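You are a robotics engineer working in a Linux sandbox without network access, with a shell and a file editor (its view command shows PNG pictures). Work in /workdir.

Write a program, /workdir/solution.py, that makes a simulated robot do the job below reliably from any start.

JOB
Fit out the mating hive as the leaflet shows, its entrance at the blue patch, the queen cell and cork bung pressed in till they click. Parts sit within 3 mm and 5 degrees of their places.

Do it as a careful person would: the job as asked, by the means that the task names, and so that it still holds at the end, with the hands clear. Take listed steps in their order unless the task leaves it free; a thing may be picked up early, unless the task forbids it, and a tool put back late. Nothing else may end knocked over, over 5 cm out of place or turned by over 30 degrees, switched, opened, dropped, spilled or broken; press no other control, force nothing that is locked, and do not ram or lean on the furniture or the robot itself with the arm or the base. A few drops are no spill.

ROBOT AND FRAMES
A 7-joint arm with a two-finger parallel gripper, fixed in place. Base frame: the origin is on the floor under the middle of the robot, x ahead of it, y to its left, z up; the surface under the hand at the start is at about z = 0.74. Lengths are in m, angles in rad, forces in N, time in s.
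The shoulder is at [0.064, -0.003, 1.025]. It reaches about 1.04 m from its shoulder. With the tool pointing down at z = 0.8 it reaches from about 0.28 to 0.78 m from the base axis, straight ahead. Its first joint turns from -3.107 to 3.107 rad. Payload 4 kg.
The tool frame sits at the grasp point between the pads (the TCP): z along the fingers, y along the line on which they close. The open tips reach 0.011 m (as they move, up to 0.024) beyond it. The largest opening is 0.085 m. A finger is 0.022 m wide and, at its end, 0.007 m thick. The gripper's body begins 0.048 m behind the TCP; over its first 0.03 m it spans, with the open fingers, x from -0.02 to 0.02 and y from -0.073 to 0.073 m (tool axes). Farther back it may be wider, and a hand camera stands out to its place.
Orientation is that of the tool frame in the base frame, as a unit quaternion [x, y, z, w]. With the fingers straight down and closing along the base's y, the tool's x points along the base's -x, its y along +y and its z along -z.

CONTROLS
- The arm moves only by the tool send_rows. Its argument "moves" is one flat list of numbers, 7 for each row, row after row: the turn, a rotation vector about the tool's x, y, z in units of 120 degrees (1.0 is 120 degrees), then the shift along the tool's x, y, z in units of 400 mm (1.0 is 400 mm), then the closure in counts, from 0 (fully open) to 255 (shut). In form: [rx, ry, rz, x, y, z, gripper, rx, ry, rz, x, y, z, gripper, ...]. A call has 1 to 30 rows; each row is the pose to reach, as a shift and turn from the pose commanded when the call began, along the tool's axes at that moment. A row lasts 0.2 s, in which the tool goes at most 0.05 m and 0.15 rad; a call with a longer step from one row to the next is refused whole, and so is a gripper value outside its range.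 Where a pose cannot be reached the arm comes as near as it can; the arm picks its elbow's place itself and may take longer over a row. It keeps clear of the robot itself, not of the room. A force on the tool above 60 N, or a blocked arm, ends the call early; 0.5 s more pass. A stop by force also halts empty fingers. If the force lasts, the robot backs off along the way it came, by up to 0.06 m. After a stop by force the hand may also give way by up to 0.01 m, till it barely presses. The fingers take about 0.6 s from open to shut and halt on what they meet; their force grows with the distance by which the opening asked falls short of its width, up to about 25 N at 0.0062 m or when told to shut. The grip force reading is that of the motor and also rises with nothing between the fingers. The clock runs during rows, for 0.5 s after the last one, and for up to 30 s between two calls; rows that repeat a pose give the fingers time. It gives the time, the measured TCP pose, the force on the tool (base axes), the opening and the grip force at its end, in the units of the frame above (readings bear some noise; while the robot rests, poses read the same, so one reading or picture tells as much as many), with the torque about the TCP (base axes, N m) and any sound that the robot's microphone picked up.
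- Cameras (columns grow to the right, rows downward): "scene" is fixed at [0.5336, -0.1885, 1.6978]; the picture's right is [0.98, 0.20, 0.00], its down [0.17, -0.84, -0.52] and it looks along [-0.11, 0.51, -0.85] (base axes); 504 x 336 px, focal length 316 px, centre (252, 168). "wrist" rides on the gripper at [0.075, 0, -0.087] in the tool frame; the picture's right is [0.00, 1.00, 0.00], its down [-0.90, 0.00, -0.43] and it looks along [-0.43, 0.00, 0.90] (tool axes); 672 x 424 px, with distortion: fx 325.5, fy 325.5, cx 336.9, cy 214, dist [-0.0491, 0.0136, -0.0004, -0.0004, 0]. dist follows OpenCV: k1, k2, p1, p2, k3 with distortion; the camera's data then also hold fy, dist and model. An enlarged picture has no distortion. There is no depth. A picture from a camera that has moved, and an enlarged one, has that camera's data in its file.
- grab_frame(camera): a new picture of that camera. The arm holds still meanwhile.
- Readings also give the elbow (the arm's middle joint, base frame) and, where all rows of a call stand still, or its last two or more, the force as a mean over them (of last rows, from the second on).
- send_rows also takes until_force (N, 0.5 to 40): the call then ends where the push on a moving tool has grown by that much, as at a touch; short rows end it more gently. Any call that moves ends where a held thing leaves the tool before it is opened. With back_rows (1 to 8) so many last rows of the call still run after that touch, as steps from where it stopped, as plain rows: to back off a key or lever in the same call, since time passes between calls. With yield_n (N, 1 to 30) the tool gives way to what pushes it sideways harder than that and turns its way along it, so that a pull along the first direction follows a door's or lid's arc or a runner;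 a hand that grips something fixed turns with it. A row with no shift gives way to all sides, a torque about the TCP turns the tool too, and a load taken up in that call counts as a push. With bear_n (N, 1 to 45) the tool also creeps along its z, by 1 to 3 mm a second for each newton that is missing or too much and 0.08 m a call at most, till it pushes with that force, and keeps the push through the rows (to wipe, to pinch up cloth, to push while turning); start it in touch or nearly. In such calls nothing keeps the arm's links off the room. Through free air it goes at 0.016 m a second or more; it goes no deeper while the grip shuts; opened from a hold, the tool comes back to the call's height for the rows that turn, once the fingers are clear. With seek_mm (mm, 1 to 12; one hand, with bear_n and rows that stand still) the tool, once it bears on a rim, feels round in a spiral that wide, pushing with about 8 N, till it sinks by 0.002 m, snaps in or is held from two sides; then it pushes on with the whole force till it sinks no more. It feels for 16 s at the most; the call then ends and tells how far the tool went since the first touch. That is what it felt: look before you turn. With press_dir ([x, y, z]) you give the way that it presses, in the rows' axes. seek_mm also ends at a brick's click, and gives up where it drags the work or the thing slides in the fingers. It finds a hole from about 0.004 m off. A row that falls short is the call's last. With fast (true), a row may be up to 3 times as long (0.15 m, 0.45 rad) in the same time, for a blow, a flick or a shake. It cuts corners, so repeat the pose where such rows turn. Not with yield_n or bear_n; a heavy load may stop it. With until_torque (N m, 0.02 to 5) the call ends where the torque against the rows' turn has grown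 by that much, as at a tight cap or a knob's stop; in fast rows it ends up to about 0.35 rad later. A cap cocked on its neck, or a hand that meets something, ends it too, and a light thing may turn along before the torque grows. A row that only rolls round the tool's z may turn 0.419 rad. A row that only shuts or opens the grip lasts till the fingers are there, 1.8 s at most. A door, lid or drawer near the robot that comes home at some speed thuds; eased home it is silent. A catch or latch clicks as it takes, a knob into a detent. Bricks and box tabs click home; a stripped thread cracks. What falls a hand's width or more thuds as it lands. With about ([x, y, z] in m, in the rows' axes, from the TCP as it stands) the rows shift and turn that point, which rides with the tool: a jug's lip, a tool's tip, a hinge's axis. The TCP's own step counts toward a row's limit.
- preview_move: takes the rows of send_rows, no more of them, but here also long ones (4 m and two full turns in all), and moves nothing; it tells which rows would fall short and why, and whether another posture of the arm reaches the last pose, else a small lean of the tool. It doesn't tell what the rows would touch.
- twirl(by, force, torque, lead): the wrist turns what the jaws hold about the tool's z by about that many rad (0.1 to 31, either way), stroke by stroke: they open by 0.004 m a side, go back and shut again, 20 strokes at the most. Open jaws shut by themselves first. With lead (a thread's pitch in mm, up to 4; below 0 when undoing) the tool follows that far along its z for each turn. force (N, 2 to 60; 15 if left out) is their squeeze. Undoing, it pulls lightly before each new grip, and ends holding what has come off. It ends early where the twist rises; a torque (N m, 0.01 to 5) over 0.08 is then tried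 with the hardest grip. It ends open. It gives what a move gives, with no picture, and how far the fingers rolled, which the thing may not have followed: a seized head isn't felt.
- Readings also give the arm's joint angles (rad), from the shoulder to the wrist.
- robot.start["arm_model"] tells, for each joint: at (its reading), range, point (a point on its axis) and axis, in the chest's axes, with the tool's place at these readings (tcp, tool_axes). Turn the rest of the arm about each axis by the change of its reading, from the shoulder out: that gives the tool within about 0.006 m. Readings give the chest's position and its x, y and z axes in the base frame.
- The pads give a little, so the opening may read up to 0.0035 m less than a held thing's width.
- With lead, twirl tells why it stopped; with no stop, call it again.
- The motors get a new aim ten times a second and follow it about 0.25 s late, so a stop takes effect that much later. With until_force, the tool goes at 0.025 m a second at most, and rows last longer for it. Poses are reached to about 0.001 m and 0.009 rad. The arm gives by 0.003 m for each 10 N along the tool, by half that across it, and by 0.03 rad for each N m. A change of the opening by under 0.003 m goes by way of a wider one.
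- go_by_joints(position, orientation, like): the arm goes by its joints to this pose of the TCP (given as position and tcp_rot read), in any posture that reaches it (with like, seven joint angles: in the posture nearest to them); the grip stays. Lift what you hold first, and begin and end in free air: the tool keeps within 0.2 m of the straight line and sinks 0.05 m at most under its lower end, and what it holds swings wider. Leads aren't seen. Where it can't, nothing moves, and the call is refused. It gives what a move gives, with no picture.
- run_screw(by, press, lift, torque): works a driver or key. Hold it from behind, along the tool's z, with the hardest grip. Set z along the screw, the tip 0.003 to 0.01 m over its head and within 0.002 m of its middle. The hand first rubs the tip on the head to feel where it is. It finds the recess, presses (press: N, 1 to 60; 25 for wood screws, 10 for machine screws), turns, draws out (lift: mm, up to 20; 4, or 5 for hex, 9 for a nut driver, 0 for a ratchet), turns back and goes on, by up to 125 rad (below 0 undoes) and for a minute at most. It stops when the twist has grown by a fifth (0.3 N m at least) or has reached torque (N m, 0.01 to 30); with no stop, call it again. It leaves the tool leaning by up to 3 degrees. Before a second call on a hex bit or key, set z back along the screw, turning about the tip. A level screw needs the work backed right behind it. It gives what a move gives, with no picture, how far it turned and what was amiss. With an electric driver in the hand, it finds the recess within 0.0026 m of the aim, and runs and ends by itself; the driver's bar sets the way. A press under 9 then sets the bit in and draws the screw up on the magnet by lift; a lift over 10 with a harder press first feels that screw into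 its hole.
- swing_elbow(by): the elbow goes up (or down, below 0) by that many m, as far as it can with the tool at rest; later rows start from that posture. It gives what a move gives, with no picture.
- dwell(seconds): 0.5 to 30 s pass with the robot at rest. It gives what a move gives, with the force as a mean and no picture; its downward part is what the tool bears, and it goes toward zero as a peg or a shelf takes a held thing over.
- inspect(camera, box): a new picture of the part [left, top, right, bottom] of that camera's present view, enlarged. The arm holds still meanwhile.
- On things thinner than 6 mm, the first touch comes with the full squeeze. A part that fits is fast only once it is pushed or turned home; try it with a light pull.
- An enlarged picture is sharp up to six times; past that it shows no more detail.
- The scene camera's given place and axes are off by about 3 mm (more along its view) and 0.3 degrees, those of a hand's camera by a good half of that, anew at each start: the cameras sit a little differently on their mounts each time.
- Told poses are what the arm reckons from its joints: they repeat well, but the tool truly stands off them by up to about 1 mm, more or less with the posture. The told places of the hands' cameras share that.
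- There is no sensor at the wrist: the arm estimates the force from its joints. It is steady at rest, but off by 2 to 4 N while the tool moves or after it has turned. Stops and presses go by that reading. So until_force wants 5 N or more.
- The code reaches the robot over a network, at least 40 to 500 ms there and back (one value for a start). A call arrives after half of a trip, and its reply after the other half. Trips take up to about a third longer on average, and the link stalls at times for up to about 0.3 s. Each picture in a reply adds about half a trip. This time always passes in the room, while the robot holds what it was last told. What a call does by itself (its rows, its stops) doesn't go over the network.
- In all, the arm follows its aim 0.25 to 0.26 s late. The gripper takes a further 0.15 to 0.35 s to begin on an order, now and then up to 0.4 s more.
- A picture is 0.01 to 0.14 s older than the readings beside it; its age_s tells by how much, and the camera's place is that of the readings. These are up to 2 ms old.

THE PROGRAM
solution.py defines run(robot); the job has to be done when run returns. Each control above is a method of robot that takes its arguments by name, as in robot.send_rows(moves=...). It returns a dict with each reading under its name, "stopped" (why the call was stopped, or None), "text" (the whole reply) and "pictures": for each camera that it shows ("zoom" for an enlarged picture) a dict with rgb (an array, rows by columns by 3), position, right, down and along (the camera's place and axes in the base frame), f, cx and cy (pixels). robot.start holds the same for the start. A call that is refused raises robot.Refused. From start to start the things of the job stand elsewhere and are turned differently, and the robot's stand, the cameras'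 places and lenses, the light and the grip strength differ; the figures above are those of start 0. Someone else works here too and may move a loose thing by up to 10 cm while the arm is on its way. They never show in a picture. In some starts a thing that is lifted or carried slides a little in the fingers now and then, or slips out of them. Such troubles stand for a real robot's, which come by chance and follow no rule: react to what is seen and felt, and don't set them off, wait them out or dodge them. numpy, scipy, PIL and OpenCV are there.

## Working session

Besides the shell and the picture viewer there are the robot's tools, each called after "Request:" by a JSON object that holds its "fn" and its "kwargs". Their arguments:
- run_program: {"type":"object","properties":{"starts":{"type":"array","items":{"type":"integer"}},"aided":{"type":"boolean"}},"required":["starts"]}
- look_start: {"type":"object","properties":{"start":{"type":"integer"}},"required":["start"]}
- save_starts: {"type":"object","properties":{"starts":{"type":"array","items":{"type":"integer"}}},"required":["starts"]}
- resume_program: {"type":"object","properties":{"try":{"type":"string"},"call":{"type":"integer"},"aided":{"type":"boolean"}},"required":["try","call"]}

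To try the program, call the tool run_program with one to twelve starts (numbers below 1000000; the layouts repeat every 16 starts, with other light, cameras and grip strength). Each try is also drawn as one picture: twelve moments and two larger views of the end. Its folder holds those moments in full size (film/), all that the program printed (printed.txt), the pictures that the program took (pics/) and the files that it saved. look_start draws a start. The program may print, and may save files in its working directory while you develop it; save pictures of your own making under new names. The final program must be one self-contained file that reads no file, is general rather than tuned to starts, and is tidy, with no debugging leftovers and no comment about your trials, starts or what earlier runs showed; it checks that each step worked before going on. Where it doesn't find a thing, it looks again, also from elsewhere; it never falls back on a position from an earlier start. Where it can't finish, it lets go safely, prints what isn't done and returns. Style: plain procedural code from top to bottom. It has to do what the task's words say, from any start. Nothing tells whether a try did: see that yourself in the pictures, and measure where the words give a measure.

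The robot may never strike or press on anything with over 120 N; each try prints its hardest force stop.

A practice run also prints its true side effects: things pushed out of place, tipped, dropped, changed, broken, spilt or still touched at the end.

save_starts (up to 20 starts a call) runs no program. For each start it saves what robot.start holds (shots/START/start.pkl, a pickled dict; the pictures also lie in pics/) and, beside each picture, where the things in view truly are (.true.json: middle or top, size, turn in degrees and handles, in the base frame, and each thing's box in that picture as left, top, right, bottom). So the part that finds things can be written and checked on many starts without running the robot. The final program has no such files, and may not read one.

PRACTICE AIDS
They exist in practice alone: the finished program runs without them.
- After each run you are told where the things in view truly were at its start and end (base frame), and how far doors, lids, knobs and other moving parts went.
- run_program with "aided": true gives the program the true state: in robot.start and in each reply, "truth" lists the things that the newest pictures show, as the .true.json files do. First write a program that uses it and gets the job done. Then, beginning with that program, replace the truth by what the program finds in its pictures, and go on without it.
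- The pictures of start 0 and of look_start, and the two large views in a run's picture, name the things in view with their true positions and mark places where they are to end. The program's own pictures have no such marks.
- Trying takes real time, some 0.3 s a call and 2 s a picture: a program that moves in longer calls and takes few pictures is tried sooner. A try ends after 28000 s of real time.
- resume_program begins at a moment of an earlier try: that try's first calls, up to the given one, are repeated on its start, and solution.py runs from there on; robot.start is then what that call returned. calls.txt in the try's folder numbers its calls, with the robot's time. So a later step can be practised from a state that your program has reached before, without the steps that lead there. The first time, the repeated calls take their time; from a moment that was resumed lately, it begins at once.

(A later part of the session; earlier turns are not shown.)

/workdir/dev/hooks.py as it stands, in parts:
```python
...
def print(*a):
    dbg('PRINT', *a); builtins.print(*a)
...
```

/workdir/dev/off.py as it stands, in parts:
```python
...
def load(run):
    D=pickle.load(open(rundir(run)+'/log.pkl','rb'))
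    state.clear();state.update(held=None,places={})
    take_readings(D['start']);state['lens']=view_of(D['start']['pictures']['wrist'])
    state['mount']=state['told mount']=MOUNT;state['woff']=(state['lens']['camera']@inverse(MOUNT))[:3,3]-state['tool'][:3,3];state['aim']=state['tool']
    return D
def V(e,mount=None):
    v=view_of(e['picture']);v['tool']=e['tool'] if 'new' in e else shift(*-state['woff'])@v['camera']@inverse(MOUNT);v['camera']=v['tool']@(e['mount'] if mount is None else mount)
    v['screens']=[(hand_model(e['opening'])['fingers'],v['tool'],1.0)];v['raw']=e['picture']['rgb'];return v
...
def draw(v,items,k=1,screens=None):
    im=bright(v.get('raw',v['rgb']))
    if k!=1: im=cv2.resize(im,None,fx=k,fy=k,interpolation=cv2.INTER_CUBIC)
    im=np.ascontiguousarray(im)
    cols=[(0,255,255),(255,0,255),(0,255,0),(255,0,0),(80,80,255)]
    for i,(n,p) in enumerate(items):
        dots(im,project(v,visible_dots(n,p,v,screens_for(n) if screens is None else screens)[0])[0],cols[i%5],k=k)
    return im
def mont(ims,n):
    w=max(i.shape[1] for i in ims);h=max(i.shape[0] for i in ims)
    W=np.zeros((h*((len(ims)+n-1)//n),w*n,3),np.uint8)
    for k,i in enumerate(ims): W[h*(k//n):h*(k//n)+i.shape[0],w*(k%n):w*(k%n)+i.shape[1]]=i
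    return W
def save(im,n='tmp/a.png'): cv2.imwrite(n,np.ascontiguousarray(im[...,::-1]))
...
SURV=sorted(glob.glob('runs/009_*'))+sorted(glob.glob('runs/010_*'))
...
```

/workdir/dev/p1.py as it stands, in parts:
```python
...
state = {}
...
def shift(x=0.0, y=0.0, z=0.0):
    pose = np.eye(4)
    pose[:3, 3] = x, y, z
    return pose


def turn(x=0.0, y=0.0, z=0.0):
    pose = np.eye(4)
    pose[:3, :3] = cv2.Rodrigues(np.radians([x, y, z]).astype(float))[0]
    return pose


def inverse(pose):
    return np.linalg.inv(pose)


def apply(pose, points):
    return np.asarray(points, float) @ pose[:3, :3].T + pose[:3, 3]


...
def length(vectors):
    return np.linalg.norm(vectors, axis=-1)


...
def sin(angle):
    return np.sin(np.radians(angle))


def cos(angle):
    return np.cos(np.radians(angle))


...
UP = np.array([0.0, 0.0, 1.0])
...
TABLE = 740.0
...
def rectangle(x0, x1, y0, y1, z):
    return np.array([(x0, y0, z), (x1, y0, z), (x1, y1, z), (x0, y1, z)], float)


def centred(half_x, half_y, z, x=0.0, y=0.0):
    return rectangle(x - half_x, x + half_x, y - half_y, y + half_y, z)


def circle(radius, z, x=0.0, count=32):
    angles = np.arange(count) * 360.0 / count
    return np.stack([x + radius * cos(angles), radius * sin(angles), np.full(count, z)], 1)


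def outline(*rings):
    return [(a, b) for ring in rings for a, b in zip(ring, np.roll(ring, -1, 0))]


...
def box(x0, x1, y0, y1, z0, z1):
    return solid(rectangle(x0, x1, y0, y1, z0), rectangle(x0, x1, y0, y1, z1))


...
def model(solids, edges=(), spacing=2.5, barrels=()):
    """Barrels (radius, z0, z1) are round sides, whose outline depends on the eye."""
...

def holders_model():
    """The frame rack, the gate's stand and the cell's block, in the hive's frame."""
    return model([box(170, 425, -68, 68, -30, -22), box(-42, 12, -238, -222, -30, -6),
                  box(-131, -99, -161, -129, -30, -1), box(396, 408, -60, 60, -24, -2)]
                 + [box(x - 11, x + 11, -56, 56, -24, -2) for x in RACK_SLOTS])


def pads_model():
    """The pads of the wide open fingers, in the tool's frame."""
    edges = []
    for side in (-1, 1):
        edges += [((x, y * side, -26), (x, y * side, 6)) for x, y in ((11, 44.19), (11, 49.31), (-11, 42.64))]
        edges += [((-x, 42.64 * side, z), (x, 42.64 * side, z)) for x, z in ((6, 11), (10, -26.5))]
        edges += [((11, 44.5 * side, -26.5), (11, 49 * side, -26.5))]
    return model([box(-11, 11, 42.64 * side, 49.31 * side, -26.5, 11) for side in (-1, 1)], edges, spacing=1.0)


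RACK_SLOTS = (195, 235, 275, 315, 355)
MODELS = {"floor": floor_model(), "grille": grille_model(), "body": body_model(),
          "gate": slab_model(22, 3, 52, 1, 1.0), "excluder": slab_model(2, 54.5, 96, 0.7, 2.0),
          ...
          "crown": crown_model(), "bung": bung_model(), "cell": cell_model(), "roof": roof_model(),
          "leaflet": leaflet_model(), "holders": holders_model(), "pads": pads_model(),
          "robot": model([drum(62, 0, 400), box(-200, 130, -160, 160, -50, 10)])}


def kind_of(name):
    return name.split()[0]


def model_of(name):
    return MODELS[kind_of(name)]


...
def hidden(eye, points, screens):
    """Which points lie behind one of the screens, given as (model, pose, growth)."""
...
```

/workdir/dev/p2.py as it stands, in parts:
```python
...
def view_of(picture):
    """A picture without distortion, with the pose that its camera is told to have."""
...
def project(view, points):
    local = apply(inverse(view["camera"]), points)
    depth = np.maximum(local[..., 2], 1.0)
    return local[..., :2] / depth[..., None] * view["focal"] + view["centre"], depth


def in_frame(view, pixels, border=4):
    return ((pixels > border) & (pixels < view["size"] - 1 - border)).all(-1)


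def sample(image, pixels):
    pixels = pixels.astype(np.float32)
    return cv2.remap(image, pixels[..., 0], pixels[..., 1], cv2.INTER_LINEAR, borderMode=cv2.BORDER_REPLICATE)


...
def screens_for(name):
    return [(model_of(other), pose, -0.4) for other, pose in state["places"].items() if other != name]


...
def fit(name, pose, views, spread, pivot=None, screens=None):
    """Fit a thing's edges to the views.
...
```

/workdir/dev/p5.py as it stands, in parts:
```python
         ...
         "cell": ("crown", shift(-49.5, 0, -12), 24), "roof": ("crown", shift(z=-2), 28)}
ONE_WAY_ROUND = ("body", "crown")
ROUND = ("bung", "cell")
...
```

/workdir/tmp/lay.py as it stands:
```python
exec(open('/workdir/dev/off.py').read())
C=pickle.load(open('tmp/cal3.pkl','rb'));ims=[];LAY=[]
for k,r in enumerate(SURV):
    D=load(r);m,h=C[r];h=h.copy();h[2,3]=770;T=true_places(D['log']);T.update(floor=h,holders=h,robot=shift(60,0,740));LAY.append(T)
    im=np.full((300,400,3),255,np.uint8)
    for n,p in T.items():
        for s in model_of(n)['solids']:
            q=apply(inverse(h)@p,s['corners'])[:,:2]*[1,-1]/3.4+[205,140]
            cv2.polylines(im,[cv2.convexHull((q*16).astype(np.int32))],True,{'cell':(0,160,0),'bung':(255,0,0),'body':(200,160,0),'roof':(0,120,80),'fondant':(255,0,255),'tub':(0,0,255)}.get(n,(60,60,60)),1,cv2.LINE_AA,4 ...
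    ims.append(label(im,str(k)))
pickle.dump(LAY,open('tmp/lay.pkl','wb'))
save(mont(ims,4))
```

```bash
cd /workdir; python3 - <<'EOF'
s=open('dev/p1.py').read()
a=s.index('def holders_model');b=s.index('def pads_model')
s=s[:a]+'''def block_model():
    """The block that is meant to hold the queen cell."""
    return model([box(-16, 16, -16, 16, 0, 27)], outline(centred(16, 16, 27), centred(7.5, 7.5, 27)), spacing=2.0)


'''+s[b:]
s=s.replace('RACK_SLOTS = (195, 235, 275, 315, 355)\n','')
s=s.replace('''"holders": holders_model(), "pads": pads_model(),
''','''"block": block_model(), "pads": pads_model(),
          "rack": model([box(-25, 25, -68, 68, -8, 0), box(-11, 11, -58, 58, -2, 20)]),
          "stand": model([box(-27, 27, -8, 8, -5, 19)]),
''')
s=s.replace('''def kind_of(name):''','''# Ranges of hue, saturation and brightness.
COLOURS = {"floor": ((16, 33), (0.36, 0.8), (0.2, 1)), "grille": ((0, 360), (0, 0.4), (0, 0.36)),
           "body": ((29, 56), (0.42, 1), (0.15, 1)), "gate": ((200, 240), (0.28, 1), (0.15, 1)),
           "excluder": ((10, 34), (0.42, 1), (0.15, 1)), "tub": ((0, 360), (0, 0.27), (0.33, 1)),
           "fondant": ((-50, 34), (0, 0.47), (0.45, 1)), "frame": ((27, 54), (0.17, 0.9), (0.2, 1)),
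           "crown": ((27, 53), (0.17, 0.66), (0.25, 1)), "bung": ((24, 43), (0.3, 0.73), (0.22, 1)),
           "cell": ((75, 155), (0.33, 1), (0.08, 1)), "roof": ((72, 158), (0.18, 0.6), (0.15, 1)),
           "leaflet": ((0, 360), (0, 0.3), (0.36, 1)), "block": ((12, 34), (0.4, 1), (0.08, 1))}


def kind_of(name):''')
open('dev/p1.py','w').write(s)
EOF
cat > dev/p4.py <<'EOF'
# ---------------------------------------------------------------- finding things

def coloured(name, rgb):
    """Which pixels have the thing's colour."""
    hue, saturation, value = np.moveaxis(cv2.cvtColor(rgb / 255, cv2.COLOR_RGB2HSV), -1, 0)
    (h0, h1), (s0, s1), (v0, v1) = COLOURS[kind_of(name)]
    return ((((hue - h0) % 360 <= h1 - h0) | (saturation < 0.07)) & (saturation >= s0) & (saturation <= s1)
            & (value >= v0) & (value <= v1 + 0.01))


def colour_share(name, pose, views):
    """How much of a thing has its colour in the views, and the most of it that one view shows."""
    points, hits, most = apply(pose, model_of(name)["filling"]), [], 0.0
    for view in views:
        pixels = project(view, points)[0]
        shown = in_frame(view, pixels)
        shown[shown] = ~hidden(view["camera"][:3, 3], points[shown], view["screens"] + screens_for(name))
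        if shown.any():
            hits += list(coloured(name, sample(view["rgb"], pixels[None, shown]))[0])
            most = max(most, shown.mean())
    return float(np.mean(hits)) if hits else 0.0, most


def plan_of(view, origin, shape, step, height):
    """The view laid flat on a level plane: its colours, where it is blind, and its edges in eight directions."""
    key = (*origin, *shape, step, height)
    if key not in view.setdefault("plans", {}):
        rows, columns = np.indices(shape)
        pixels = project(view, np.dstack([origin[0] + step * columns, origin[1] + step * rows, np.full(shape, height)]))[0]
        blind = np.zeros(view["rgb"].shape[:2], np.uint8)
        for screen, pose, _ in view["screens"]:
            for piece in screen["solids"]:
                hull = cv2.convexHull(project(view, apply(pose, piece["corners"]))[0].clip(-9999, 9999).astype(np.int32))
                cv2.fillConvexPoly(blind, hull, 1)
        blind = (sample(blind, pixels) > 0) | ~in_frame(view, pixels, 2)
        shrink = step * view["focal"] / max(view["camera"][2, 3] - height, 50)
        rgb = sample(cv2.GaussianBlur(view["rgb"], (0, 0), 0.3 * shrink), pixels)
        dx, dy = (cv2.Scharr(np.log(rgb + 25), -1, *order, scale=1 / 16) for order in ((1, 0), (0, 1)))
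        square = (dx * dx - dy * dy).sum(2) + 2j * (dx * dy).sum(2)
        strength = np.abs(square) / (np.abs(square) + 0.1 ** 2)
        edges = []
        for k in range(8):
            match = (-np.cos(np.angle(square) - k * np.pi / 4) * 4 - 2.4).clip(0, 1)
            edges.append(cv2.dilate(np.where(blind, 1, np.rint(3 * strength * match)).astype(np.uint8), np.ones((2, 2))))
        view["plans"][key] = rgb, blind, edges
    return view["plans"][key]


def guesses(name, rest, view, count):
    """The likeliest poses of a thing in one view, given how it rests: its tilt and height."""
    shape = model_of(name)
    rest = shift(*-apply(rest, shape["middle"])[:2]) @ rest
    points, ways = apply(rest, shape["dots"][0]), shape["dots"][1] @ rest[:3, :3].T
    keep = (abs(ways[:, 2]) < 0.3) & ~hidden(apply(rest, shape["middle"]) + 400 * UP, points, [(shape, rest, -0.4)])
    if kind_of(name) in ("body", "tub"):
        keep &= points[:, 2] > points[:, 2].max() - 2
    if kind_of(name) == "grille":
        keep &= (abs(shape["dots"][0][:, :2]) > (49, 34)).any(1)
    chosen = np.flatnonzero(keep)[np.linspace(0, keep.sum() - 1, min(keep.sum(), 60)).astype(int)]
    points, ways, filling = points[chosen], ways[chosen], apply(rest, shape["filling"][:30])
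    top, radius = points[:, 2].max(), length(np.r_[points, filling][:, :2]).max()
    levels = np.round(top - 8 * np.round((top - points[:, 2]) / 8))
    depths = np.round(top - 40 * np.floor((top - filling[:, 2]).clip(0) / 40))
    step = 1.5 if radius < 30 else 2.0 if radius < 100 else 4.0 if radius < 200 else 7.0
    eye = view["camera"][:3, 3]
    rays = np.c_[(rectangle(0, 1, 0, 1, 0)[:, :2] * view["size"] - view["centre"]) / view["focal"], np.ones(4)] @ view["camera"][:3, :3].T
    ground = eye[:2] + (rays[:, :2] / np.maximum(-rays[:, 2:], 0.05)).clip(-1.1, 1.1) * (eye[2] - TABLE)
    border = int((30 if radius < 30 else 100 if radius < 100 else 250) / step) + 1
    columns, rows = (np.ptp(ground, axis=0) / step).astype(int) + 1
    origin = ground.min(0) - border * step
    plans = {z: plan_of(view, origin, (rows + 2 * border, columns + 2 * border), step, z) for z in {*levels, *depths}}
    tints = {z: np.where(plans[z][1], 1, 2 * coloured(name, plans[z][0])).astype(np.uint8) for z in set(depths)}
    best, best_yaw = np.zeros((rows, columns), np.uint16), np.zeros((rows, columns))
    for yaw in np.linspace(0, 360, 4 * int(radius / step * 0.8 + 1), endpoint=False):
        spin = turn(z=yaw)
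        edges, tint = np.zeros((2, rows, columns), np.uint8)
        sectors = np.rint((np.degrees(np.arctan2(ways[:, 1], ways[:, 0])) + yaw) / 22.5).astype(int) % 8
        for (x, y, _), z, sector in zip(np.ceil(apply(spin, points) / step).astype(int) + border, levels, sectors):
            edges += plans[z][2][sector][y:y + rows, x:x + columns]
        for (x, y, _), z in zip(np.rint(apply(spin, filling) / step).astype(int) + border, depths):
            tint += tints[z][y:y + rows, x:x + columns]
        score = edges.astype(np.uint16) * tint
        best_yaw[score > best] = yaw
        np.maximum(best, score, out=best)
    found = []
    for _ in range(count):
        row, column = np.unravel_index(best.argmax(), best.shape)
        found.append((best[row, column] / (6 * len(points) * len(filling)),
                      shift(*(ground.min(0) + step * np.array([column, row]))) @ turn(z=best_yaw[row, column]) @ rest))
        cv2.circle(best, (int(column), int(row)), 6, 0, -1)
    return found


EOF
sed -i 's/T.update(floor=h,holders=h,/T.update(floor=h,block=h@shift(-115,-145,-30),stand=T["gate"],**{"rack "+n:T[n] for n in T if kind_of(n) in("frame","excluder")},/' tmp/lay.py; python3 tmp/lay.py
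cat > tmp/t.py <<'EOF'
exec(open('/workdir/dev/off.py').read())
C=pickle.load(open('tmp/cal3.pkl','rb'));LAY=pickle.load(open('tmp/lay.pkl','rb'))
for k in map(int,sys.argv[1].split(',')):
    r=SURV[k];D=load(r);m,h=C[r];views=[V(e,m) for e in D['log'][5:]];out='%d'%k
    for n in 'floor body roof crown leaflet tub fondant frame excluder gate grille bung cell block'.split():
        t0=time.time();T=[p for q,p in LAY[k].items() if kind_of(q)==n];mid=model_of(n)['middle']
        G=[g for v in views for g in guesses(n,T[0],v,8 if n=='frame' else 3)]
        d=np.array([[length(apply(p,mid)-apply(t,mid)) for t in T] for s,p in G]);s=np.array([g[0] for g in G]);tol=20 if n=='leaflet' else 7
        out+=' | %s %.2f/%.2f %.0fs'%(n[:4],min((s*(d[:,j]<tol)).max() for j in range(len(T))),(s*(d.min(1)>=tol)).max(),time.time()-t0)
    print(out,flush=True)
EOF
export OMP_NUM_THREADS=1 OPENBLAS_NUM_THREADS=1; python3 tmp/t.py 0,1,2,3,4,5,6,7 & python3 tmp/t.py 8,9,10,11,12,13,14,15; wait
```

```text
0 | floo 0.97/0.69 1s | body 0.89/0.85 1s | roof 0.89/0.66 1s | crow 0.82/0.70 1s | leaf 0.00/0.70 1s | tub 0.89/0.75 3s | fond 0.98/0.72 2s | fram 0.98/0.97 2s | excl 0.99/0.98 2s | gate 0.91/0.79 3s | gril 0.92/0.89 1s | bung 1.00/0.76 2s | cell 1.00/0.60 2s | bloc 0.00/0.74 1s
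8 | floo 0.92/0.64 1s | body 0.91/0.69 2s | roof 0.76/0.82 2s | crow 0.85/0.67 1s | leaf 0.00/0.77 1s | tub 0.93/0.75 3s | fond 0.98/0.81 2s | fram 1.00/0.97 2s | excl 1.00/1.00 3s | gate 0.83/0.64 3s | gril 0.92/0.75 2s | bung 0.97/0.60 2s | cell 0.00/0.43 3s | bloc 0.87/0.74 2s
1 | floo 0.94/0.67 1s | body 0.40/0.87 1s | roof 0.89/0.60 1s | crow 0.83/0.68 1s | leaf 0.00/0.82 1s | tub 0.92/0.77 2s | fond 0.96/0.75 2s | fram 0.97/0.95 2s | excl 0.00/0.98 2s | gate 0.89/0.70 3s | gril 0.91/0.84 1s | bung 0.98/0.69 2s | cell 0.53/0.47 3s | bloc 0.95/0.73 2s
9 | floo 0.94/0.65 1s | body 0.56/0.96 1s | roof 0.84/0.65 1s | crow 0.85/0.70 1s | leaf 0.00/0.77 1s | tub 0.98/0.77 2s | fond 0.98/0.70 2s | fram 0.98/0.98 2s | excl 1.00/1.00 2s | gate 0.88/0.76 3s | gril 0.90/0.80 2s | bung 1.00/0.64 2s | cell 0.93/0.60 2s | bloc 0.87/0.78 1s
2 | floo 0.98/0.62 1s | body 0.40/0.97 1s | roof 0.86/0.67 2s | crow 0.90/0.69 1s | leaf 0.00/0.82 1s | tub 0.92/0.78 3s | fond 0.98/0.73 2s | fram 0.99/0.95 2s | excl 0.94/1.00 2s | gate 0.91/0.71 3s | gril 0.87/0.83 2s | bung 1.00/0.67 2s | cell 0.00/0.48 3s | bloc 0.90/0.79 2s
10 | floo 0.91/0.65 1s | body 0.90/0.71 1s | roof 0.84/0.60 1s | crow 0.86/0.70 1s | leaf 0.00/0.67 1s | tub 0.93/0.72 3s | fond 0.98/0.86 2s | fram 0.99/0.97 2s | excl 0.99/1.00 2s | gate 0.79/0.71 3s | gril 0.93/0.89 2s | bung 1.00/0.62 2s | cell 0.99/0.51 2s | bloc 0.83/0.74 1s
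11 | floo 0.92/0.67 1s | body 0.00/0.93 1s | roof 0.91/0.68 1s | crow 0.90/0.65 1s | leaf 0.00/0.74 1s | tub 0.91/0.77 2s | fond 0.99/0.80 2s | fram 0.98/0.97 2s | excl 0.95/1.00 2s | gate 0.88/0.74 2s | gril 0.96/0.86 1s | bung 1.00/0.62 2s | cell 1.00/0.59 2s | bloc 0.00/0.72 1s
3 | floo 0.96/0.64 1s | body 0.87/0.91 1s | roof 0.88/0.82 1s | crow 0.90/0.68 1s | leaf 0.00/0.76 1s | tub 0.92/0.77 2s | fond 0.98/0.69 2s | fram 0.98/0.97 2s | excl 0.00/1.00 2s | gate 0.92/0.76 2s | gril 0.92/0.78 1s | bung 0.99/0.65 2s | cell 0.00/0.57 3s | bloc 0.88/0.77 1s
12 | floo 0.94/0.65 1s | body 0.77/0.93 1s | roof 0.82/0.63 1s | crow 0.88/0.72 1s | leaf 0.00/0.83 1s | tub 0.89/0.79 2s | fond 0.98/0.91 2s | fram 0.99/0.93 2s | excl 1.00/1.00 2s | gate 0.78/0.71 2s | gril 0.91/0.77 1s | bung 0.95/0.62 2s | cell 1.00/0.63 2s | bloc 0.00/0.67 1s
4 | floo 0.96/0.66 1s | body 1.00/0.97 1s | roof 0.84/0.61 1s | crow 0.81/0.83 1s | leaf 0.00/0.70 1s | tub 0.87/0.73 2s | fond 0.96/0.68 2s | fram 0.98/0.95 2s | excl 0.96/1.00 2s | gate 0.87/0.68 2s | gril 0.92/0.91 2s | bung 0.99/0.64 2s | cell 1.00/0.54 2s | bloc 0.86/0.75 1s
13 | floo 0.95/0.65 1s | body 0.43/0.90 1s | roof 0.84/0.59 1s | crow 0.85/0.67 1s | leaf 0.00/0.70 1s | tub 0.95/0.77 2s | fond 0.99/0.69 2s | fram 0.98/0.97 2s | excl 0.00/1.00 2s | gate 0.92/0.74 3s | gril 0.89/0.78 1s | bung 0.99/0.75 2s | cell 0.99/0.68 2s | bloc 0.00/0.82 1s
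5 | floo 0.93/0.64 1s | body 0.93/0.79 1s | roof 0.85/0.58 1s | crow 0.88/0.69 1s | leaf 0.00/0.69 1s | tub 0.89/0.74 2s | fond 0.96/0.79 2s | fram 0.99/0.96 2s | excl 0.00/1.00 2s | gate 0.71/0.59 3s | gril 0.85/0.79 1s | bung 0.99/0.67 2s | cell 1.00/0.56 2s | bloc 0.00/0.65 1s
14 | floo 0.93/0.65 1s | body 0.93/0.73 1s | roof 0.85/0.62 1s | crow 0.82/0.60 1s | leaf 0.00/0.79 1s | tub 0.89/0.79 2s | fond 0.95/0.71 2s | fram 0.00/0.97 2s | excl 0.98/0.99 2s | gate 0.89/0.76 3s | gril 0.92/0.81 1s | bung 1.00/0.58 2s | cell 1.00/0.51 2s | bloc 0.00/0.77 1s
6 | floo 0.91/0.64 1s | body 0.97/0.82 1s | roof 0.86/0.60 1s | crow 0.82/0.59 1s | leaf 0.00/0.78 1s | tub 0.90/0.86 2s | fond 0.98/0.72 2s | fram 0.00/0.97 2s | excl 0.90/0.99 2s | gate 0.95/0.77 2s | gril 0.91/0.80 1s | bung 0.96/0.66 2s | cell 1.00/0.50 2s | bloc 0.00/0.74 1s
15 | floo 0.97/0.65 1s | body 0.00/0.97 1s | roof 0.86/0.59 1s | crow 0.89/0.76 1s | leaf 0.00/0.77 1s | tub 0.97/0.76 2s | fond 0.91/0.74 2s | fram 0.98/0.97 2s | excl 0.00/1.00 2s | gate 0.88/0.75 2s | gril 0.94/0.83 1s | bung 0.98/0.66 2s | cell 0.90/0.93 2s | bloc 0.85/0.70 1s
7 | floo 0.93/0.64 1s | body 0.91/0.83 1s | roof 0.85/0.61 1s | crow 0.87/0.69 1s | leaf 0.00/0.71 1s | tub 0.89/0.82 2s | fond 0.98/0.72 2s | fram 0.98/0.97 2s | excl 1.00/0.98 2s | gate 0.80/0.77 2s | gril 0.92/0.92 1s | bung 0.97/0.68 2s | cell 1.00/0.47 2s | bloc 0.88/0.75 1s
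```

```bash
cd /workdir; cat > tmp/t2.py <<'EOF'
exec(open('/workdir/dev/off.py').read())
C=pickle.load(open('tmp/cal3.pkl','rb'));LAY=pickle.load(open('tmp/lay.pkl','rb'))
k=int(sys.argv[1]);r=SURV[k];D=load(r);m,h=C[r];views=[V(e,m) for e in D['log'][5:]+D['log'][:1]]
v=view_of(D['log'][-1]['scene']);views.append(v)
save(cv2.resize(mont([draw(v,[('leaflet',LAY[k]['leaflet'])]) for v in views],3),None,fx=.8,fy=.8,interpolation=cv2.INTER_AREA))
EOF
python3 tmp/t2.py 4
```

```text
(no output)
```

View /workdir/tmp/a.png

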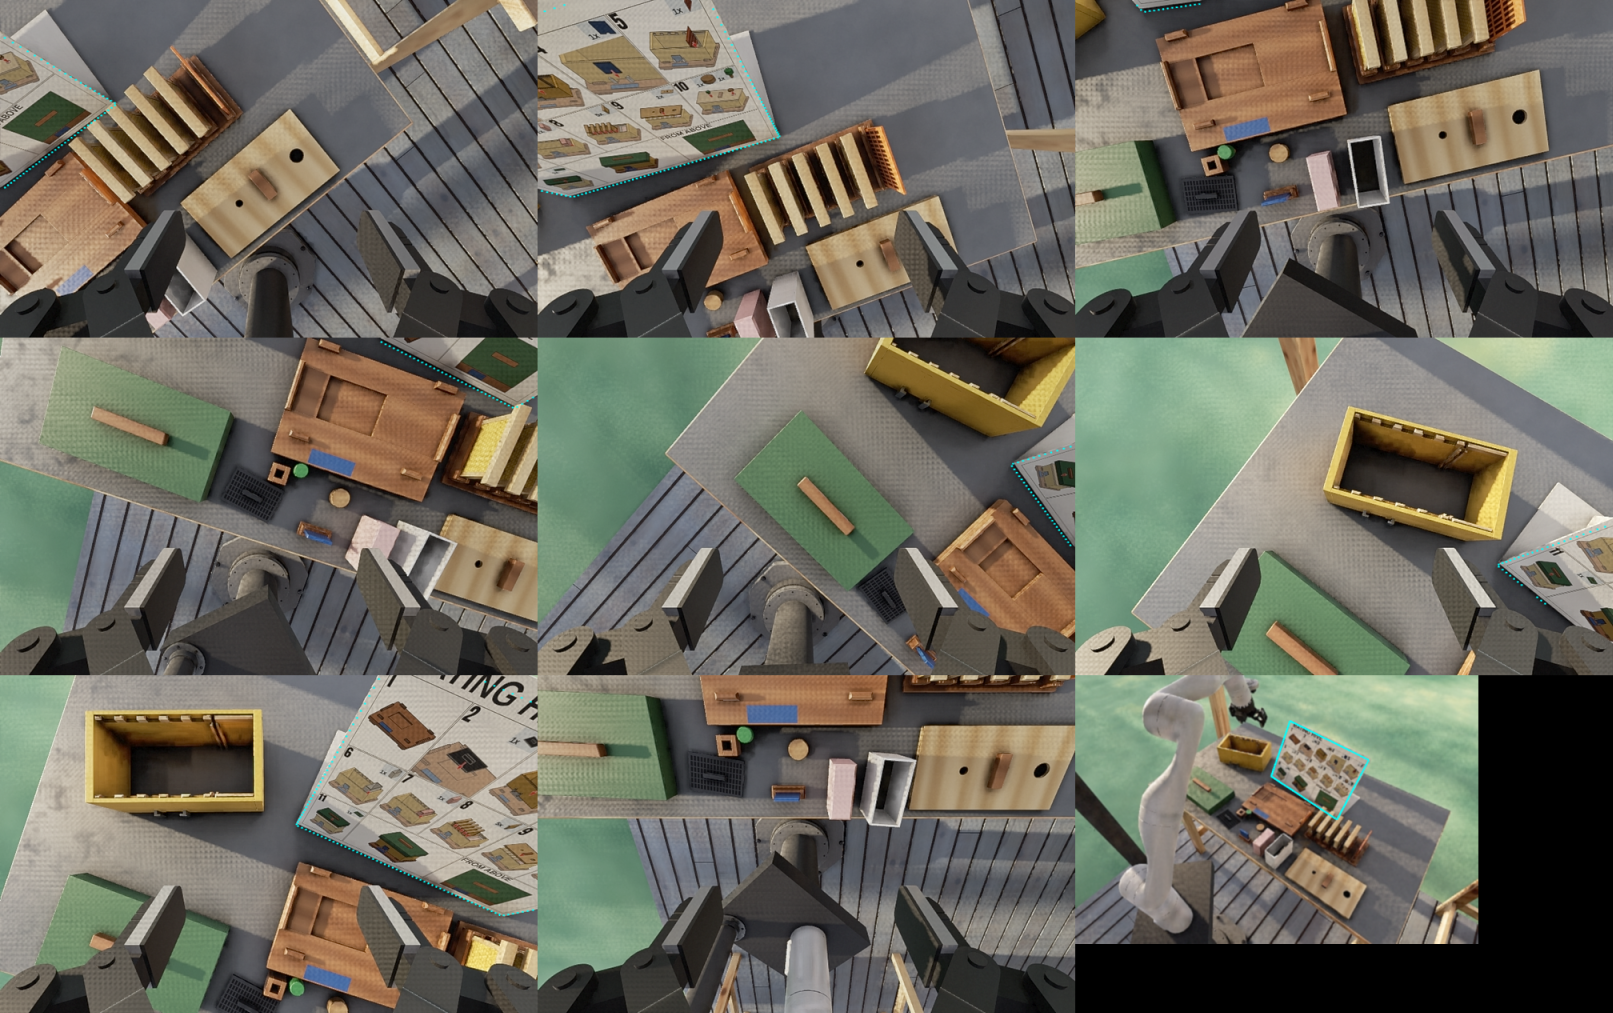

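```bash
cd /workdir; python3 - <<'EOF'
s=open('dev/p4.py').read()
a=s.index('def plan_of')
s=s[:a]+'''def window_of(view, step, height):
    """The grid cells of a level plane that a view covers, as the first and the one past the last."""
    eye = view["camera"][:3, 3]
    rays = np.c_[(rectangle(0, 1, 0, 1, 0)[:, :2] * view["size"] - view["centre"]) / view["focal"], np.ones(4)]
    rays = rays @ view["camera"][:3, :3].T
    ground = eye[:2] + (rays[:, :2] / np.maximum(-rays[:, 2:], 0.05)).clip(-1.1, 1.1) * max(eye[2] - height, 50)
    return np.floor(ground.min(0) / step).astype(int) - 2, np.ceil(ground.max(0) / step).astype(int) + 2


def plan_of(view, step, height):
    """The view laid flat on a level plane: its colours, what it sees, and its edges in eight directions and in any."""
    if (step, height) not in view.setdefault("plans", {}):
        first, last = window_of(view, step, height)
        x, y = np.meshgrid(*(np.arange(a, b) * step for a, b in zip(first, last)))
        pixels = project(view, np.dstack([x, y, np.full(x.shape, height)]))[0]
        blind = np.zeros(view["rgb"].shape[:2], np.uint8)
        for screen, pose, _ in view["screens"]:
            for piece in screen["solids"]:
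                corners = project(view, apply(pose, piece["corners"]))[0].clip(-9999, 9999)
                cv2.fillConvexPoly(blind, cv2.convexHull(corners.astype(np.int32)), 1)
        seen = (sample(blind, pixels) == 0) & in_frame(view, pixels, 2)
        shrink = step * view["focal"] / max(view["camera"][2, 3] - height, 50)
        rgb = sample(cv2.GaussianBlur(view["rgb"], (0, 0), 0.3 * shrink), pixels)
        dx, dy = (cv2.Scharr(np.log(rgb + 25), -1, *order, scale=1 / 16) for order in ((1, 0), (0, 1)))
        even, odd = (dy * dy - dx * dx).sum(2), -2 * (dx * dy).sum(2)
        power = np.hypot(even, odd) + 1e-9
        matches = [((even * cos(45 * k) + odd * sin(45 * k)) / power * 4 - 2.4).clip(0, 1) for k in range(8)] + [1]
        edges = [cv2.dilate((100 * seen * match * power / (power + 0.01)).astype(np.uint8), np.ones((2, 2)))
                 for match in matches]
        view["plans"][step, height] = first, rgb.astype(np.uint8), seen, np.array(edges)
    return view["plans"][step, height]


def mosaic(name, views, step, height, first, last):
    """The mean of the views' plans, from 0 to 100: nine maps of edges and one of the thing's colour."""
    total, count = np.full((10, *(last - first)[::-1]), 15, np.uint16), np.full((last - first)[::-1], 0.4, np.float32)
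    for view in views:
        corner, rgb, seen, edges = plan_of(view, step, height)
        low, high = np.maximum(corner, first), np.minimum(corner + seen.shape[::-1], last)
        if (high > low).all():
            here, there = ((..., slice(low[1] - y, high[1] - y), slice(low[0] - x, high[0] - x)) for x, y in (first, corner))
            total[:9][here] += edges[there]
            total[9][here] += (coloured(name, rgb.astype(np.float32)) & seen)[there] * np.uint16(100)
            count[here] += seen[there]
    return (total / count).astype(np.uint16)


def guesses(name, rest, views, count):
    """The likeliest poses of a thing in the views, given how it rests: its tilt and height."""
    shape = model_of(name)
    rest = shift(*-apply(rest, shape["middle"])[:2]) @ rest
    points, ways = apply(rest, shape["dots"][0]), shape["dots"][1] @ rest[:3, :3].T
    keep = (abs(ways[:, 2]) < 0.95) & ~hidden(apply(rest, shape["middle"]) + 400 * UP, points, [(shape, rest, -0.4)])
    if name in ("body", "tub"):
        keep &= points[:, 2] > points[:, 2].max() - 2
    if name == "grille":
        keep &= (abs(shape["dots"][0][:, :2]) > (49, 34)).any(1)
    chosen = np.flatnonzero(keep)[np.linspace(0, keep.sum() - 1, min(keep.sum(), 60)).astype(int)]
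    points, ways, filling = points[chosen], ways[chosen], apply(rest, shape["filling"][:30])
    top, radius = points[:, 2].max(), length(np.r_[points, filling][:, :2]).max()
    step = 1.5 if radius < 30 else 2.0 if radius < 100 else 4.0 if radius < 200 else 6.0
    levels = np.round(top - 3 * step * np.round((top - points[:, 2]) / (3 * step)))
    depths = [min(levels[levels > z - 2], default=levels.max()) for z in filling[:, 2]]
    windows = np.array([window_of(view, step, levels.min()) for view in views])
    first, last, border = windows[:, 0].min(0), windows[:, 1].max(0), int(radius / step) + 2
    maps = {z: mosaic(name, views, step, z, first - border, last + border) for z in set(levels)}
    columns, rows = last - first
    best, best_yaw = np.zeros((2, rows, columns), np.float32)
    for yaw in np.linspace(0, 360, 4 * int(radius / step * 0.8 + 1), endpoint=False):
        edges, tint = np.zeros((2, rows, columns), np.uint16)
        sectors = np.rint((np.degrees(np.arctan2(ways[:, 1], ways[:, 0])) + yaw) / 22.5).astype(int) % 8
        sectors[abs(ways[:, 2]) > 0.3] = 8
        for (x, y, _), z, sector in zip(np.ceil(apply(turn(z=yaw), points) / step).astype(int) + border, levels, sectors):
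            edges += maps[z][sector, y:y + rows, x:x + columns]
        for (x, y, _), z in zip(np.rint(apply(turn(z=yaw), filling) / step).astype(int) + border, depths):
            tint += maps[z][9, y:y + rows, x:x + columns]
        score = edges.astype(np.float32) * tint
        best_yaw[score > best] = yaw
        np.maximum(best, score, out=best)
    found = []
    for _ in range(count):
        row, column = np.unravel_index(best.argmax(), best.shape)
        found.append((best[row, column] / (1e4 * len(points) * len(filling)),
                      shift(*(step * (first + (column, row)))) @ turn(z=best_yaw[row, column]) @ rest))
        cv2.circle(best, (int(column), int(row)), 6, 0, -1)
    return found


'''
open('dev/p4.py','w').write(s)
EOF
sed -i "s/G=\[g for v in views for g in guesses(n,T\[0\],v,8 if n=='frame' else 3)\]/G=guesses(n,T[0],views+([view_of(D['log'][-1]['scene'])] if n=='leaflet' else []),15 if n=='frame' else 6)/; s/tol=20 if n=='leaflet' else 7/tol=20 if n in('leaflet','body') else 7/" tmp/t.py
export OMP_NUM_THREADS=1 OPENBLAS_NUM_THREADS=1; python3 tmp/t.py 0,1,2,3,4,5,6,7 & python3 tmp/t.py 8,9,10,11,12,13,14,15; wait
```

```text
0 | floo 0.77/0.60 0s | body 0.74/0.47 0s | roof 0.00/0.70 0s | crow 0.69/0.59 0s | leaf 0.00/0.61 1s | tub 0.76/0.52 1s | fond 0.72/0.50 1s | fram 0.73/0.76 1s | excl 0.78/0.74 1s | gate 0.64/0.47 2s | gril 0.72/0.62 1s | bung 0.78/0.48 2s | cell 0.71/0.39 2s | bloc 0.00/0.56 2s
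8 | floo 0.76/0.55 0s | body 0.74/0.58 0s | roof 0.65/0.49 0s | crow 0.70/0.54 0s | leaf 0.62/0.65 1s | tub 0.78/0.52 1s | fond 0.74/0.55 1s | fram 0.72/0.69 1s | excl 0.75/0.70 1s | gate 0.59/0.47 2s | gril 0.73/0.56 1s | bung 0.70/0.44 2s | cell 0.00/0.30 3s | bloc 0.71/0.51 1s
9 | floo 0.82/0.59 0s | body 0.76/0.43 0s | roof 0.70/0.52 0s | crow 0.72/0.55 0s | leaf 0.00/0.55 1s | tub 0.79/0.54 1s | fond 0.71/0.52 1s | fram 0.72/0.73 1s | excl 0.72/0.69 1s | gate 0.57/0.44 2s | gril 0.71/0.53 2s | bung 0.84/0.49 2s | cell 0.70/0.38 2s | bloc 0.72/0.49 2s
1 | floo 0.77/0.54 0s | body 0.56/0.36 0s | roof 0.73/0.53 0s | crow 0.68/0.53 0s | leaf 0.00/0.86 1s | tub 0.72/0.52 1s | fond 0.60/0.47 1s | fram 0.00/0.68 1s | excl 0.00/0.62 1s | gate 0.62/0.47 2s | gril 0.69/0.57 1s | bung 0.74/0.46 3s | cell 0.39/0.22 3s | bloc 0.67/0.49 2s
10 | floo 0.79/0.56 0s | body 0.78/0.53 0s | roof 0.65/0.46 0s | crow 0.73/0.54 0s | leaf 0.00/0.58 1s | tub 0.76/0.50 1s | fond 0.71/0.53 1s | fram 0.73/0.71 1s | excl 0.76/0.69 1s | gate 0.55/0.44 2s | gril 0.73/0.69 1s | bung 0.82/0.41 2s | cell 0.69/0.29 2s | bloc 0.67/0.49 2s
2 | floo 0.80/0.52 0s | body 0.76/0.42 0s | roof 0.71/0.52 0s | crow 0.74/0.53 1s | leaf 0.00/0.64 1s | tub 0.77/0.50 1s | fond 0.75/0.53 1s | fram 0.71/0.72 1s | excl 0.70/0.67 1s | gate 0.58/0.44 2s | gril 0.68/0.68 1s | bung 0.79/0.42 2s | cell 0.36/0.25 3s | bloc 0.75/0.62 2s
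11 | floo 0.79/0.57 0s | body 0.72/0.44 0s | roof 0.69/0.53 0s | crow 0.75/0.56 1s | leaf 0.00/1.22 1s | tub 0.79/0.56 1s | fond 0.74/0.59 1s | fram 0.00/0.70 1s | excl 0.67/0.64 1s | gate 0.61/0.46 2s | gril 0.74/0.62 1s | bung 0.76/0.46 2s | cell 0.74/0.34 2s | bloc 0.00/0.47 2s
3 | floo 0.82/0.57 0s | body 0.76/0.44 0s | roof 0.72/0.51 0s | crow 0.73/0.52 0s | leaf 0.66/0.70 1s | tub 0.77/0.53 1s | fond 0.73/0.48 1s | fram 0.71/0.73 1s | excl 0.73/0.72 1s | gate 0.61/0.51 2s | gril 0.71/0.61 2s | bung 0.78/0.49 2s | cell 0.33/0.34 3s | bloc 0.71/0.47 2s
12 | floo 0.77/0.56 0s | body 0.78/0.44 0s | roof 0.63/0.47 0s | crow 0.70/0.56 0s | leaf 0.59/0.62 1s | tub 0.75/0.52 1s | fond 0.72/0.56 1s | fram 0.73/0.70 1s | excl 0.78/0.68 1s | gate 0.55/0.42 2s | gril 0.73/0.63 1s | bung 0.71/0.43 2s | cell 0.69/0.39 2s | bloc 0.00/0.51 1s
4 | floo 0.79/0.57 0s | body 0.75/0.43 0s | roof 0.63/0.48 0s | crow 0.70/0.54 0s | leaf 0.00/0.59 1s | tub 0.75/0.47 1s | fond 0.71/0.53 1s | fram 0.72/0.69 2s | excl 0.76/0.68 1s | gate 0.63/0.49 2s | gril 0.74/0.67 1s | bung 0.79/0.40 2s | cell 0.74/0.36 2s | bloc 0.70/0.50 2s
13 | floo 0.82/0.57 0s | body 0.81/0.49 1s | roof 0.72/0.49 1s | crow 0.72/0.56 0s | leaf 0.00/0.59 1s | tub 0.72/0.52 1s | fond 0.70/0.51 1s | fram 0.71/0.73 1s | excl 0.74/0.65 1s | gate 0.64/0.49 2s | gril 0.64/0.58 2s | bung 0.77/0.48 3s | cell 0.73/0.45 2s | bloc 0.00/0.49 1s
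5 | floo 0.76/0.54 0s | body 0.78/0.54 0s | roof 0.54/0.40 1s | crow 0.71/0.55 1s | leaf 0.00/0.60 1s | tub 0.76/0.54 1s | fond 0.69/0.53 1s | fram 0.72/0.69 1s | excl 0.76/0.68 1s | gate 0.51/0.41 2s | gril 0.66/0.61 1s | bung 0.75/0.43 2s | cell 0.63/0.33 2s | bloc 0.00/0.51 2s
14 | floo 0.80/0.55 0s | body 0.72/0.40 0s | roof 0.68/0.48 0s | crow 0.00/0.69 0s | leaf 0.00/0.67 1s | tub 0.78/0.56 1s | fond 0.71/0.55 1s | fram 0.00/0.70 1s | excl 0.65/0.61 1s | gate 0.56/0.45 2s | gril 0.72/0.72 1s | bung 0.76/0.35 2s | cell 0.72/0.28 2s | bloc 0.00/0.44 1s
6 | floo 0.76/0.53 0s | body 0.64/0.41 0s | roof 0.71/0.51 0s | crow 0.68/0.48 0s | leaf 0.00/0.64 1s | tub 0.64/0.60 1s | fond 0.73/0.55 1s | fram 0.00/0.67 1s | excl 0.72/0.65 1s | gate 0.63/0.49 2s | gril 0.69/0.57 1s | bung 0.54/0.46 2s | cell 0.72/0.32 2s | bloc 0.00/0.44 2s
15 | floo 0.73/0.52 0s | body 0.78/0.48 0s | roof 0.70/0.51 0s | crow 0.73/0.60 0s | leaf 0.00/0.69 1s | tub 0.79/0.58 1s | fond 0.70/0.52 1s | fram 0.74/0.69 1s | excl 0.76/0.68 1s | gate 0.63/0.49 2s | gril 0.70/0.66 1s | bung 0.75/0.46 2s | cell 0.73/0.73 4s | bloc 0.74/0.50 1s
7 | floo 0.80/0.58 0s | body 0.80/0.49 0s | roof 0.72/0.53 0s | crow 0.73/0.55 0s | leaf 0.00/0.85 1s | tub 0.74/0.51 1s | fond 0.71/0.51 1s | fram 0.71/0.71 1s | excl 0.75/0.69 1s | gate 0.54/0.44 2s | gril 0.68/0.70 1s | bung 0.76/0.40 2s | cell 0.70/0.29 2s | bloc 0.71/0.46 1s
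```

```bash
cd /workdir; python3 - <<'EOF'
s=open('dev/p4.py').read()
s=s.replace('seen, np.array(edges)','seen, np.array(edges) * seen')
s+='''def weigh(name, pose, views, spread):
    """Fit a thing in the views that show it best.  Gives a score from 0 to 1, and the pose."""
    middle = apply(pose, model_of(name)["middle"])
    merits = [colour_share(name, pose, [view])[1] * view["focal"] / length(view["camera"][:3, 3] - middle) for view in views]
    views = [views[k] for k in np.argsort(merits)[-3:] if merits[k] > 0.4 * max(merits)]
    pose, support, _ = fit(name, pose, views, spread)
    share, shown = colour_share(name, pose, views)
    return support * min(1.0, share / 0.75) * min(1.0, shown / 0.5), pose


def search(name, rests, views, count=5):
    """Poses of a thing in the views with their scores, the best first."""
    size = length(model_of(name)["high"] - model_of(name)["low"])
    slack = 2.5 + size / 100
    found = []
    for rest in rests:
        rough = guesses(name, rest, views, count)
        for pose in [pose for score, pose in rough if score > 0.7 * rough[0][0]]:
            middle = shift(*apply(pose, model_of(name)["middle"] if name == "floor" else (0, 0, 0)))
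            for yaw in (0, 180) if name in ONE_WAY_ROUND else (0,):
                lean = 2.0 if name == "excluder" else 0.3
                found.append(weigh(name, middle @ turn(z=yaw) @ inverse(middle) @ pose, views,
                                   (slack, slack, 0.5, lean, lean, np.degrees(2 * slack / size))))
    return sorted(found, key=lambda item: -item[0])


'''
open('dev/p4.py','w').write(s)
s=open('dev/p5.py').read()
s=s.replace('ONE_WAY_ROUND = ("body", "crown")','ONE_WAY_ROUND = ("floor", "body", "crown")')
open('dev/p5.py','w').write(s)
EOF
cat > tmp/srch.py <<'EOF'
exec(open('/workdir/dev/off.py').read())
C=pickle.load(open('tmp/cal3.pkl','rb'));LAY=pickle.load(open('tmp/lay.pkl','rb'))
for k in map(int,sys.argv[1].split(',')):
    r=SURV[k];D=load(r);m,h=C[r];views=[V(e,m) for e in D['log'][5:]];out='%2d'%k;t0=time.time()
    for n in (sys.argv[2] if len(sys.argv)>2 else 'floor body roof crown leaflet tub fondant frame excluder gate grille bung cell block').split():
        T=[p for q,p in LAY[k].items() if kind_of(q)==n];mid=model_of(n)['middle']
        G=search(n,[T[0]],views,15 if n=='frame' else 6)
        d=np.array([[length(apply(p,mid)-apply(t,mid))+100*(n in ONE_WAY_ROUND and p[:3,0]@t[:3,0]<0) for t in T] for s,p in G]);s=np.array([g[0] for g in G]);tol=10 if n=='leaflet' else 3
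        a,b=min((s*(d[:,j]<tol)).max() for j in range(len(T))),(s*(d.min(1)>=tol)).max()
        out+=' %s %2.0f/%2.0f%s'%(n[:3],a*100,b*100,'!' if b>a else ' ')
        state['places'].update({q:p for q,p in LAY[k].items() if kind_of(q)==n})
    print(out,'%.0fs'%(time.time()-t0),flush=True)
EOF
export OMP_NUM_THREADS=1 OPENBLAS_NUM_THREADS=1; python3 tmp/srch.py 0,1,2,3,4,5,6,7 & python3 tmp/srch.py 8,9,10,11,12,13,14,15; wait
```

```text
 8 flo 63/43  bod 64/60  roo 78/54  cro 85/77  lea  0/60! tub 66/ 0  fon 64/35  fra 47/61! exc  0/41! gat 43/31  gri 36/37! bun 66/ 0  cel  0/32! blo 81/ 0  19s
 0 flo 81/57  bod 65/62  roo 80/61  cro 82/74  lea  0/41! tub 70/ 0  fon 62/41  fra 47/51! exc 46/42  gat 46/32  gri 35/34  bun 64/ 0  cel 60/ 0  blo  0/15! 20s
 9 flo 76/43  bod 56/54  roo 80/65  cro 78/69  lea  0/89! tub 58/ 0  fon 53/42  fra 42/38  exc 40/42! gat 46/34  gri 33/33  bun 63/ 0  cel 63/ 0  blo 83/ 0  19s
 1 flo 87/58  bod 64/63  roo 84/61  cro 84/73  lea  0/82! tub 63/30  fon 64/ 5  fra  0/62! exc  0/40! gat 47/ 0  gri 40/38  bun 65/ 0  cel 38/ 0  blo 94/ 7  20s
10 flo 78/47  bod 66/63  roo 72/57  cro 88/76  lea  0/43! tub 68/ 0  fon 62/32  fra 53/57! exc 47/42  gat 42/27  gri 34/34  bun 75/ 0  cel 71/ 0  blo 91/ 4  17s
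 2 flo 71/44  bod 51/49  roo 77/42  cro 70/64  lea  0/72! tub 45/ 0  fon 51/39  fra 36/40! exc 43/31  gat 38/24  gri 27/26  bun 64/ 0  cel 22/ 0  blo 73/ 0  18s
11 flo 85/50  bod 64/61  roo 81/60  cro 78/72  lea  0/58! tub 76/ 0  fon 65/43  fra  0/49! exc 45/38  gat 44/29  gri 36/35  bun 66/ 0  cel 62/ 0  blo  0/14! 19s
 3 flo 79/44  bod 55/52  roo 83/35  cro 85/78  lea  0/94! tub 68/ 0  fon 66/ 0  fra 46/47! exc 47/41  gat 42/11  gri 33/32  bun 61/ 0  cel 16/ 0  blo 82/ 0  19s
12 flo 66/49  bod 53/50  roo 75/64  cro 72/64  lea  0/85! tub 51/ 0  fon 54/40  fra 42/53! exc 42/51! gat 36/ 6  gri 29/29  bun 58/ 0  cel 54/ 0  blo  0/17! 20s
 4 flo 83/55  bod 67/65  roo 65/52  cro 85/74  lea  0/99! tub 71/ 0  fon 67/ 0  fra 49/60! exc 48/33  gat 43/ 0  gri 34/35! bun 69/ 0  cel 68/ 0  blo 88/ 9  21s
13 flo 84/49  bod 62/58  roo 78/ 0  cro 84/74  lea  0/73! tub 70/ 0  fon 66/46  fra 49/47  exc 55/53  gat 51/39  gri  0/36! bun 64/ 0  cel 70/ 0  blo  0/30! 22s
 5 flo 68/47  bod 50/48  roo 57/38  cro 77/71  lea  0/69! tub 48/ 0  fon 51/30  fra 39/43! exc  0/37! gat 29/18  gri 26/24  bun 61/ 0  cel 49/ 0  blo  0/22! 23s
14 flo 81/50  bod 65/61  roo 79/58  cro 86/77  lea  0/85! tub 67/47  fon 64/24  fra  0/50! exc  0/43! gat 45/30  gri  0/36! bun 72/ 0  cel 73/ 0  blo  0/30! 21s
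 6 flo 84/48  bod 56/53  roo 83/65  cro 77/69  lea  0/72! tub 56/31  fon 55/41  fra  0/49! exc 45/44  gat 40/29  gri 33/29  bun 51/12  cel 63/ 0  blo  0/32! 22s
15 flo 81/49  bod 64/61  roo 71/48  cro 81/71  lea  0/47! tub 61/45  fon 61/35  fra 47/55! exc 38/38  gat 40/33  gri 35/34  bun 61/ 0  cel 59/55  blo 90/ 0  24s
 7 flo 76/45  bod 52/49  roo 76/61  cro 76/70  lea  0/46! tub 55/ 0  fon 58/ 0  fra 44/43  exc 43/39  gat 36/24  gri 27/28! bun 58/ 0  cel 67/ 0  blo 74/ 0  21s
```

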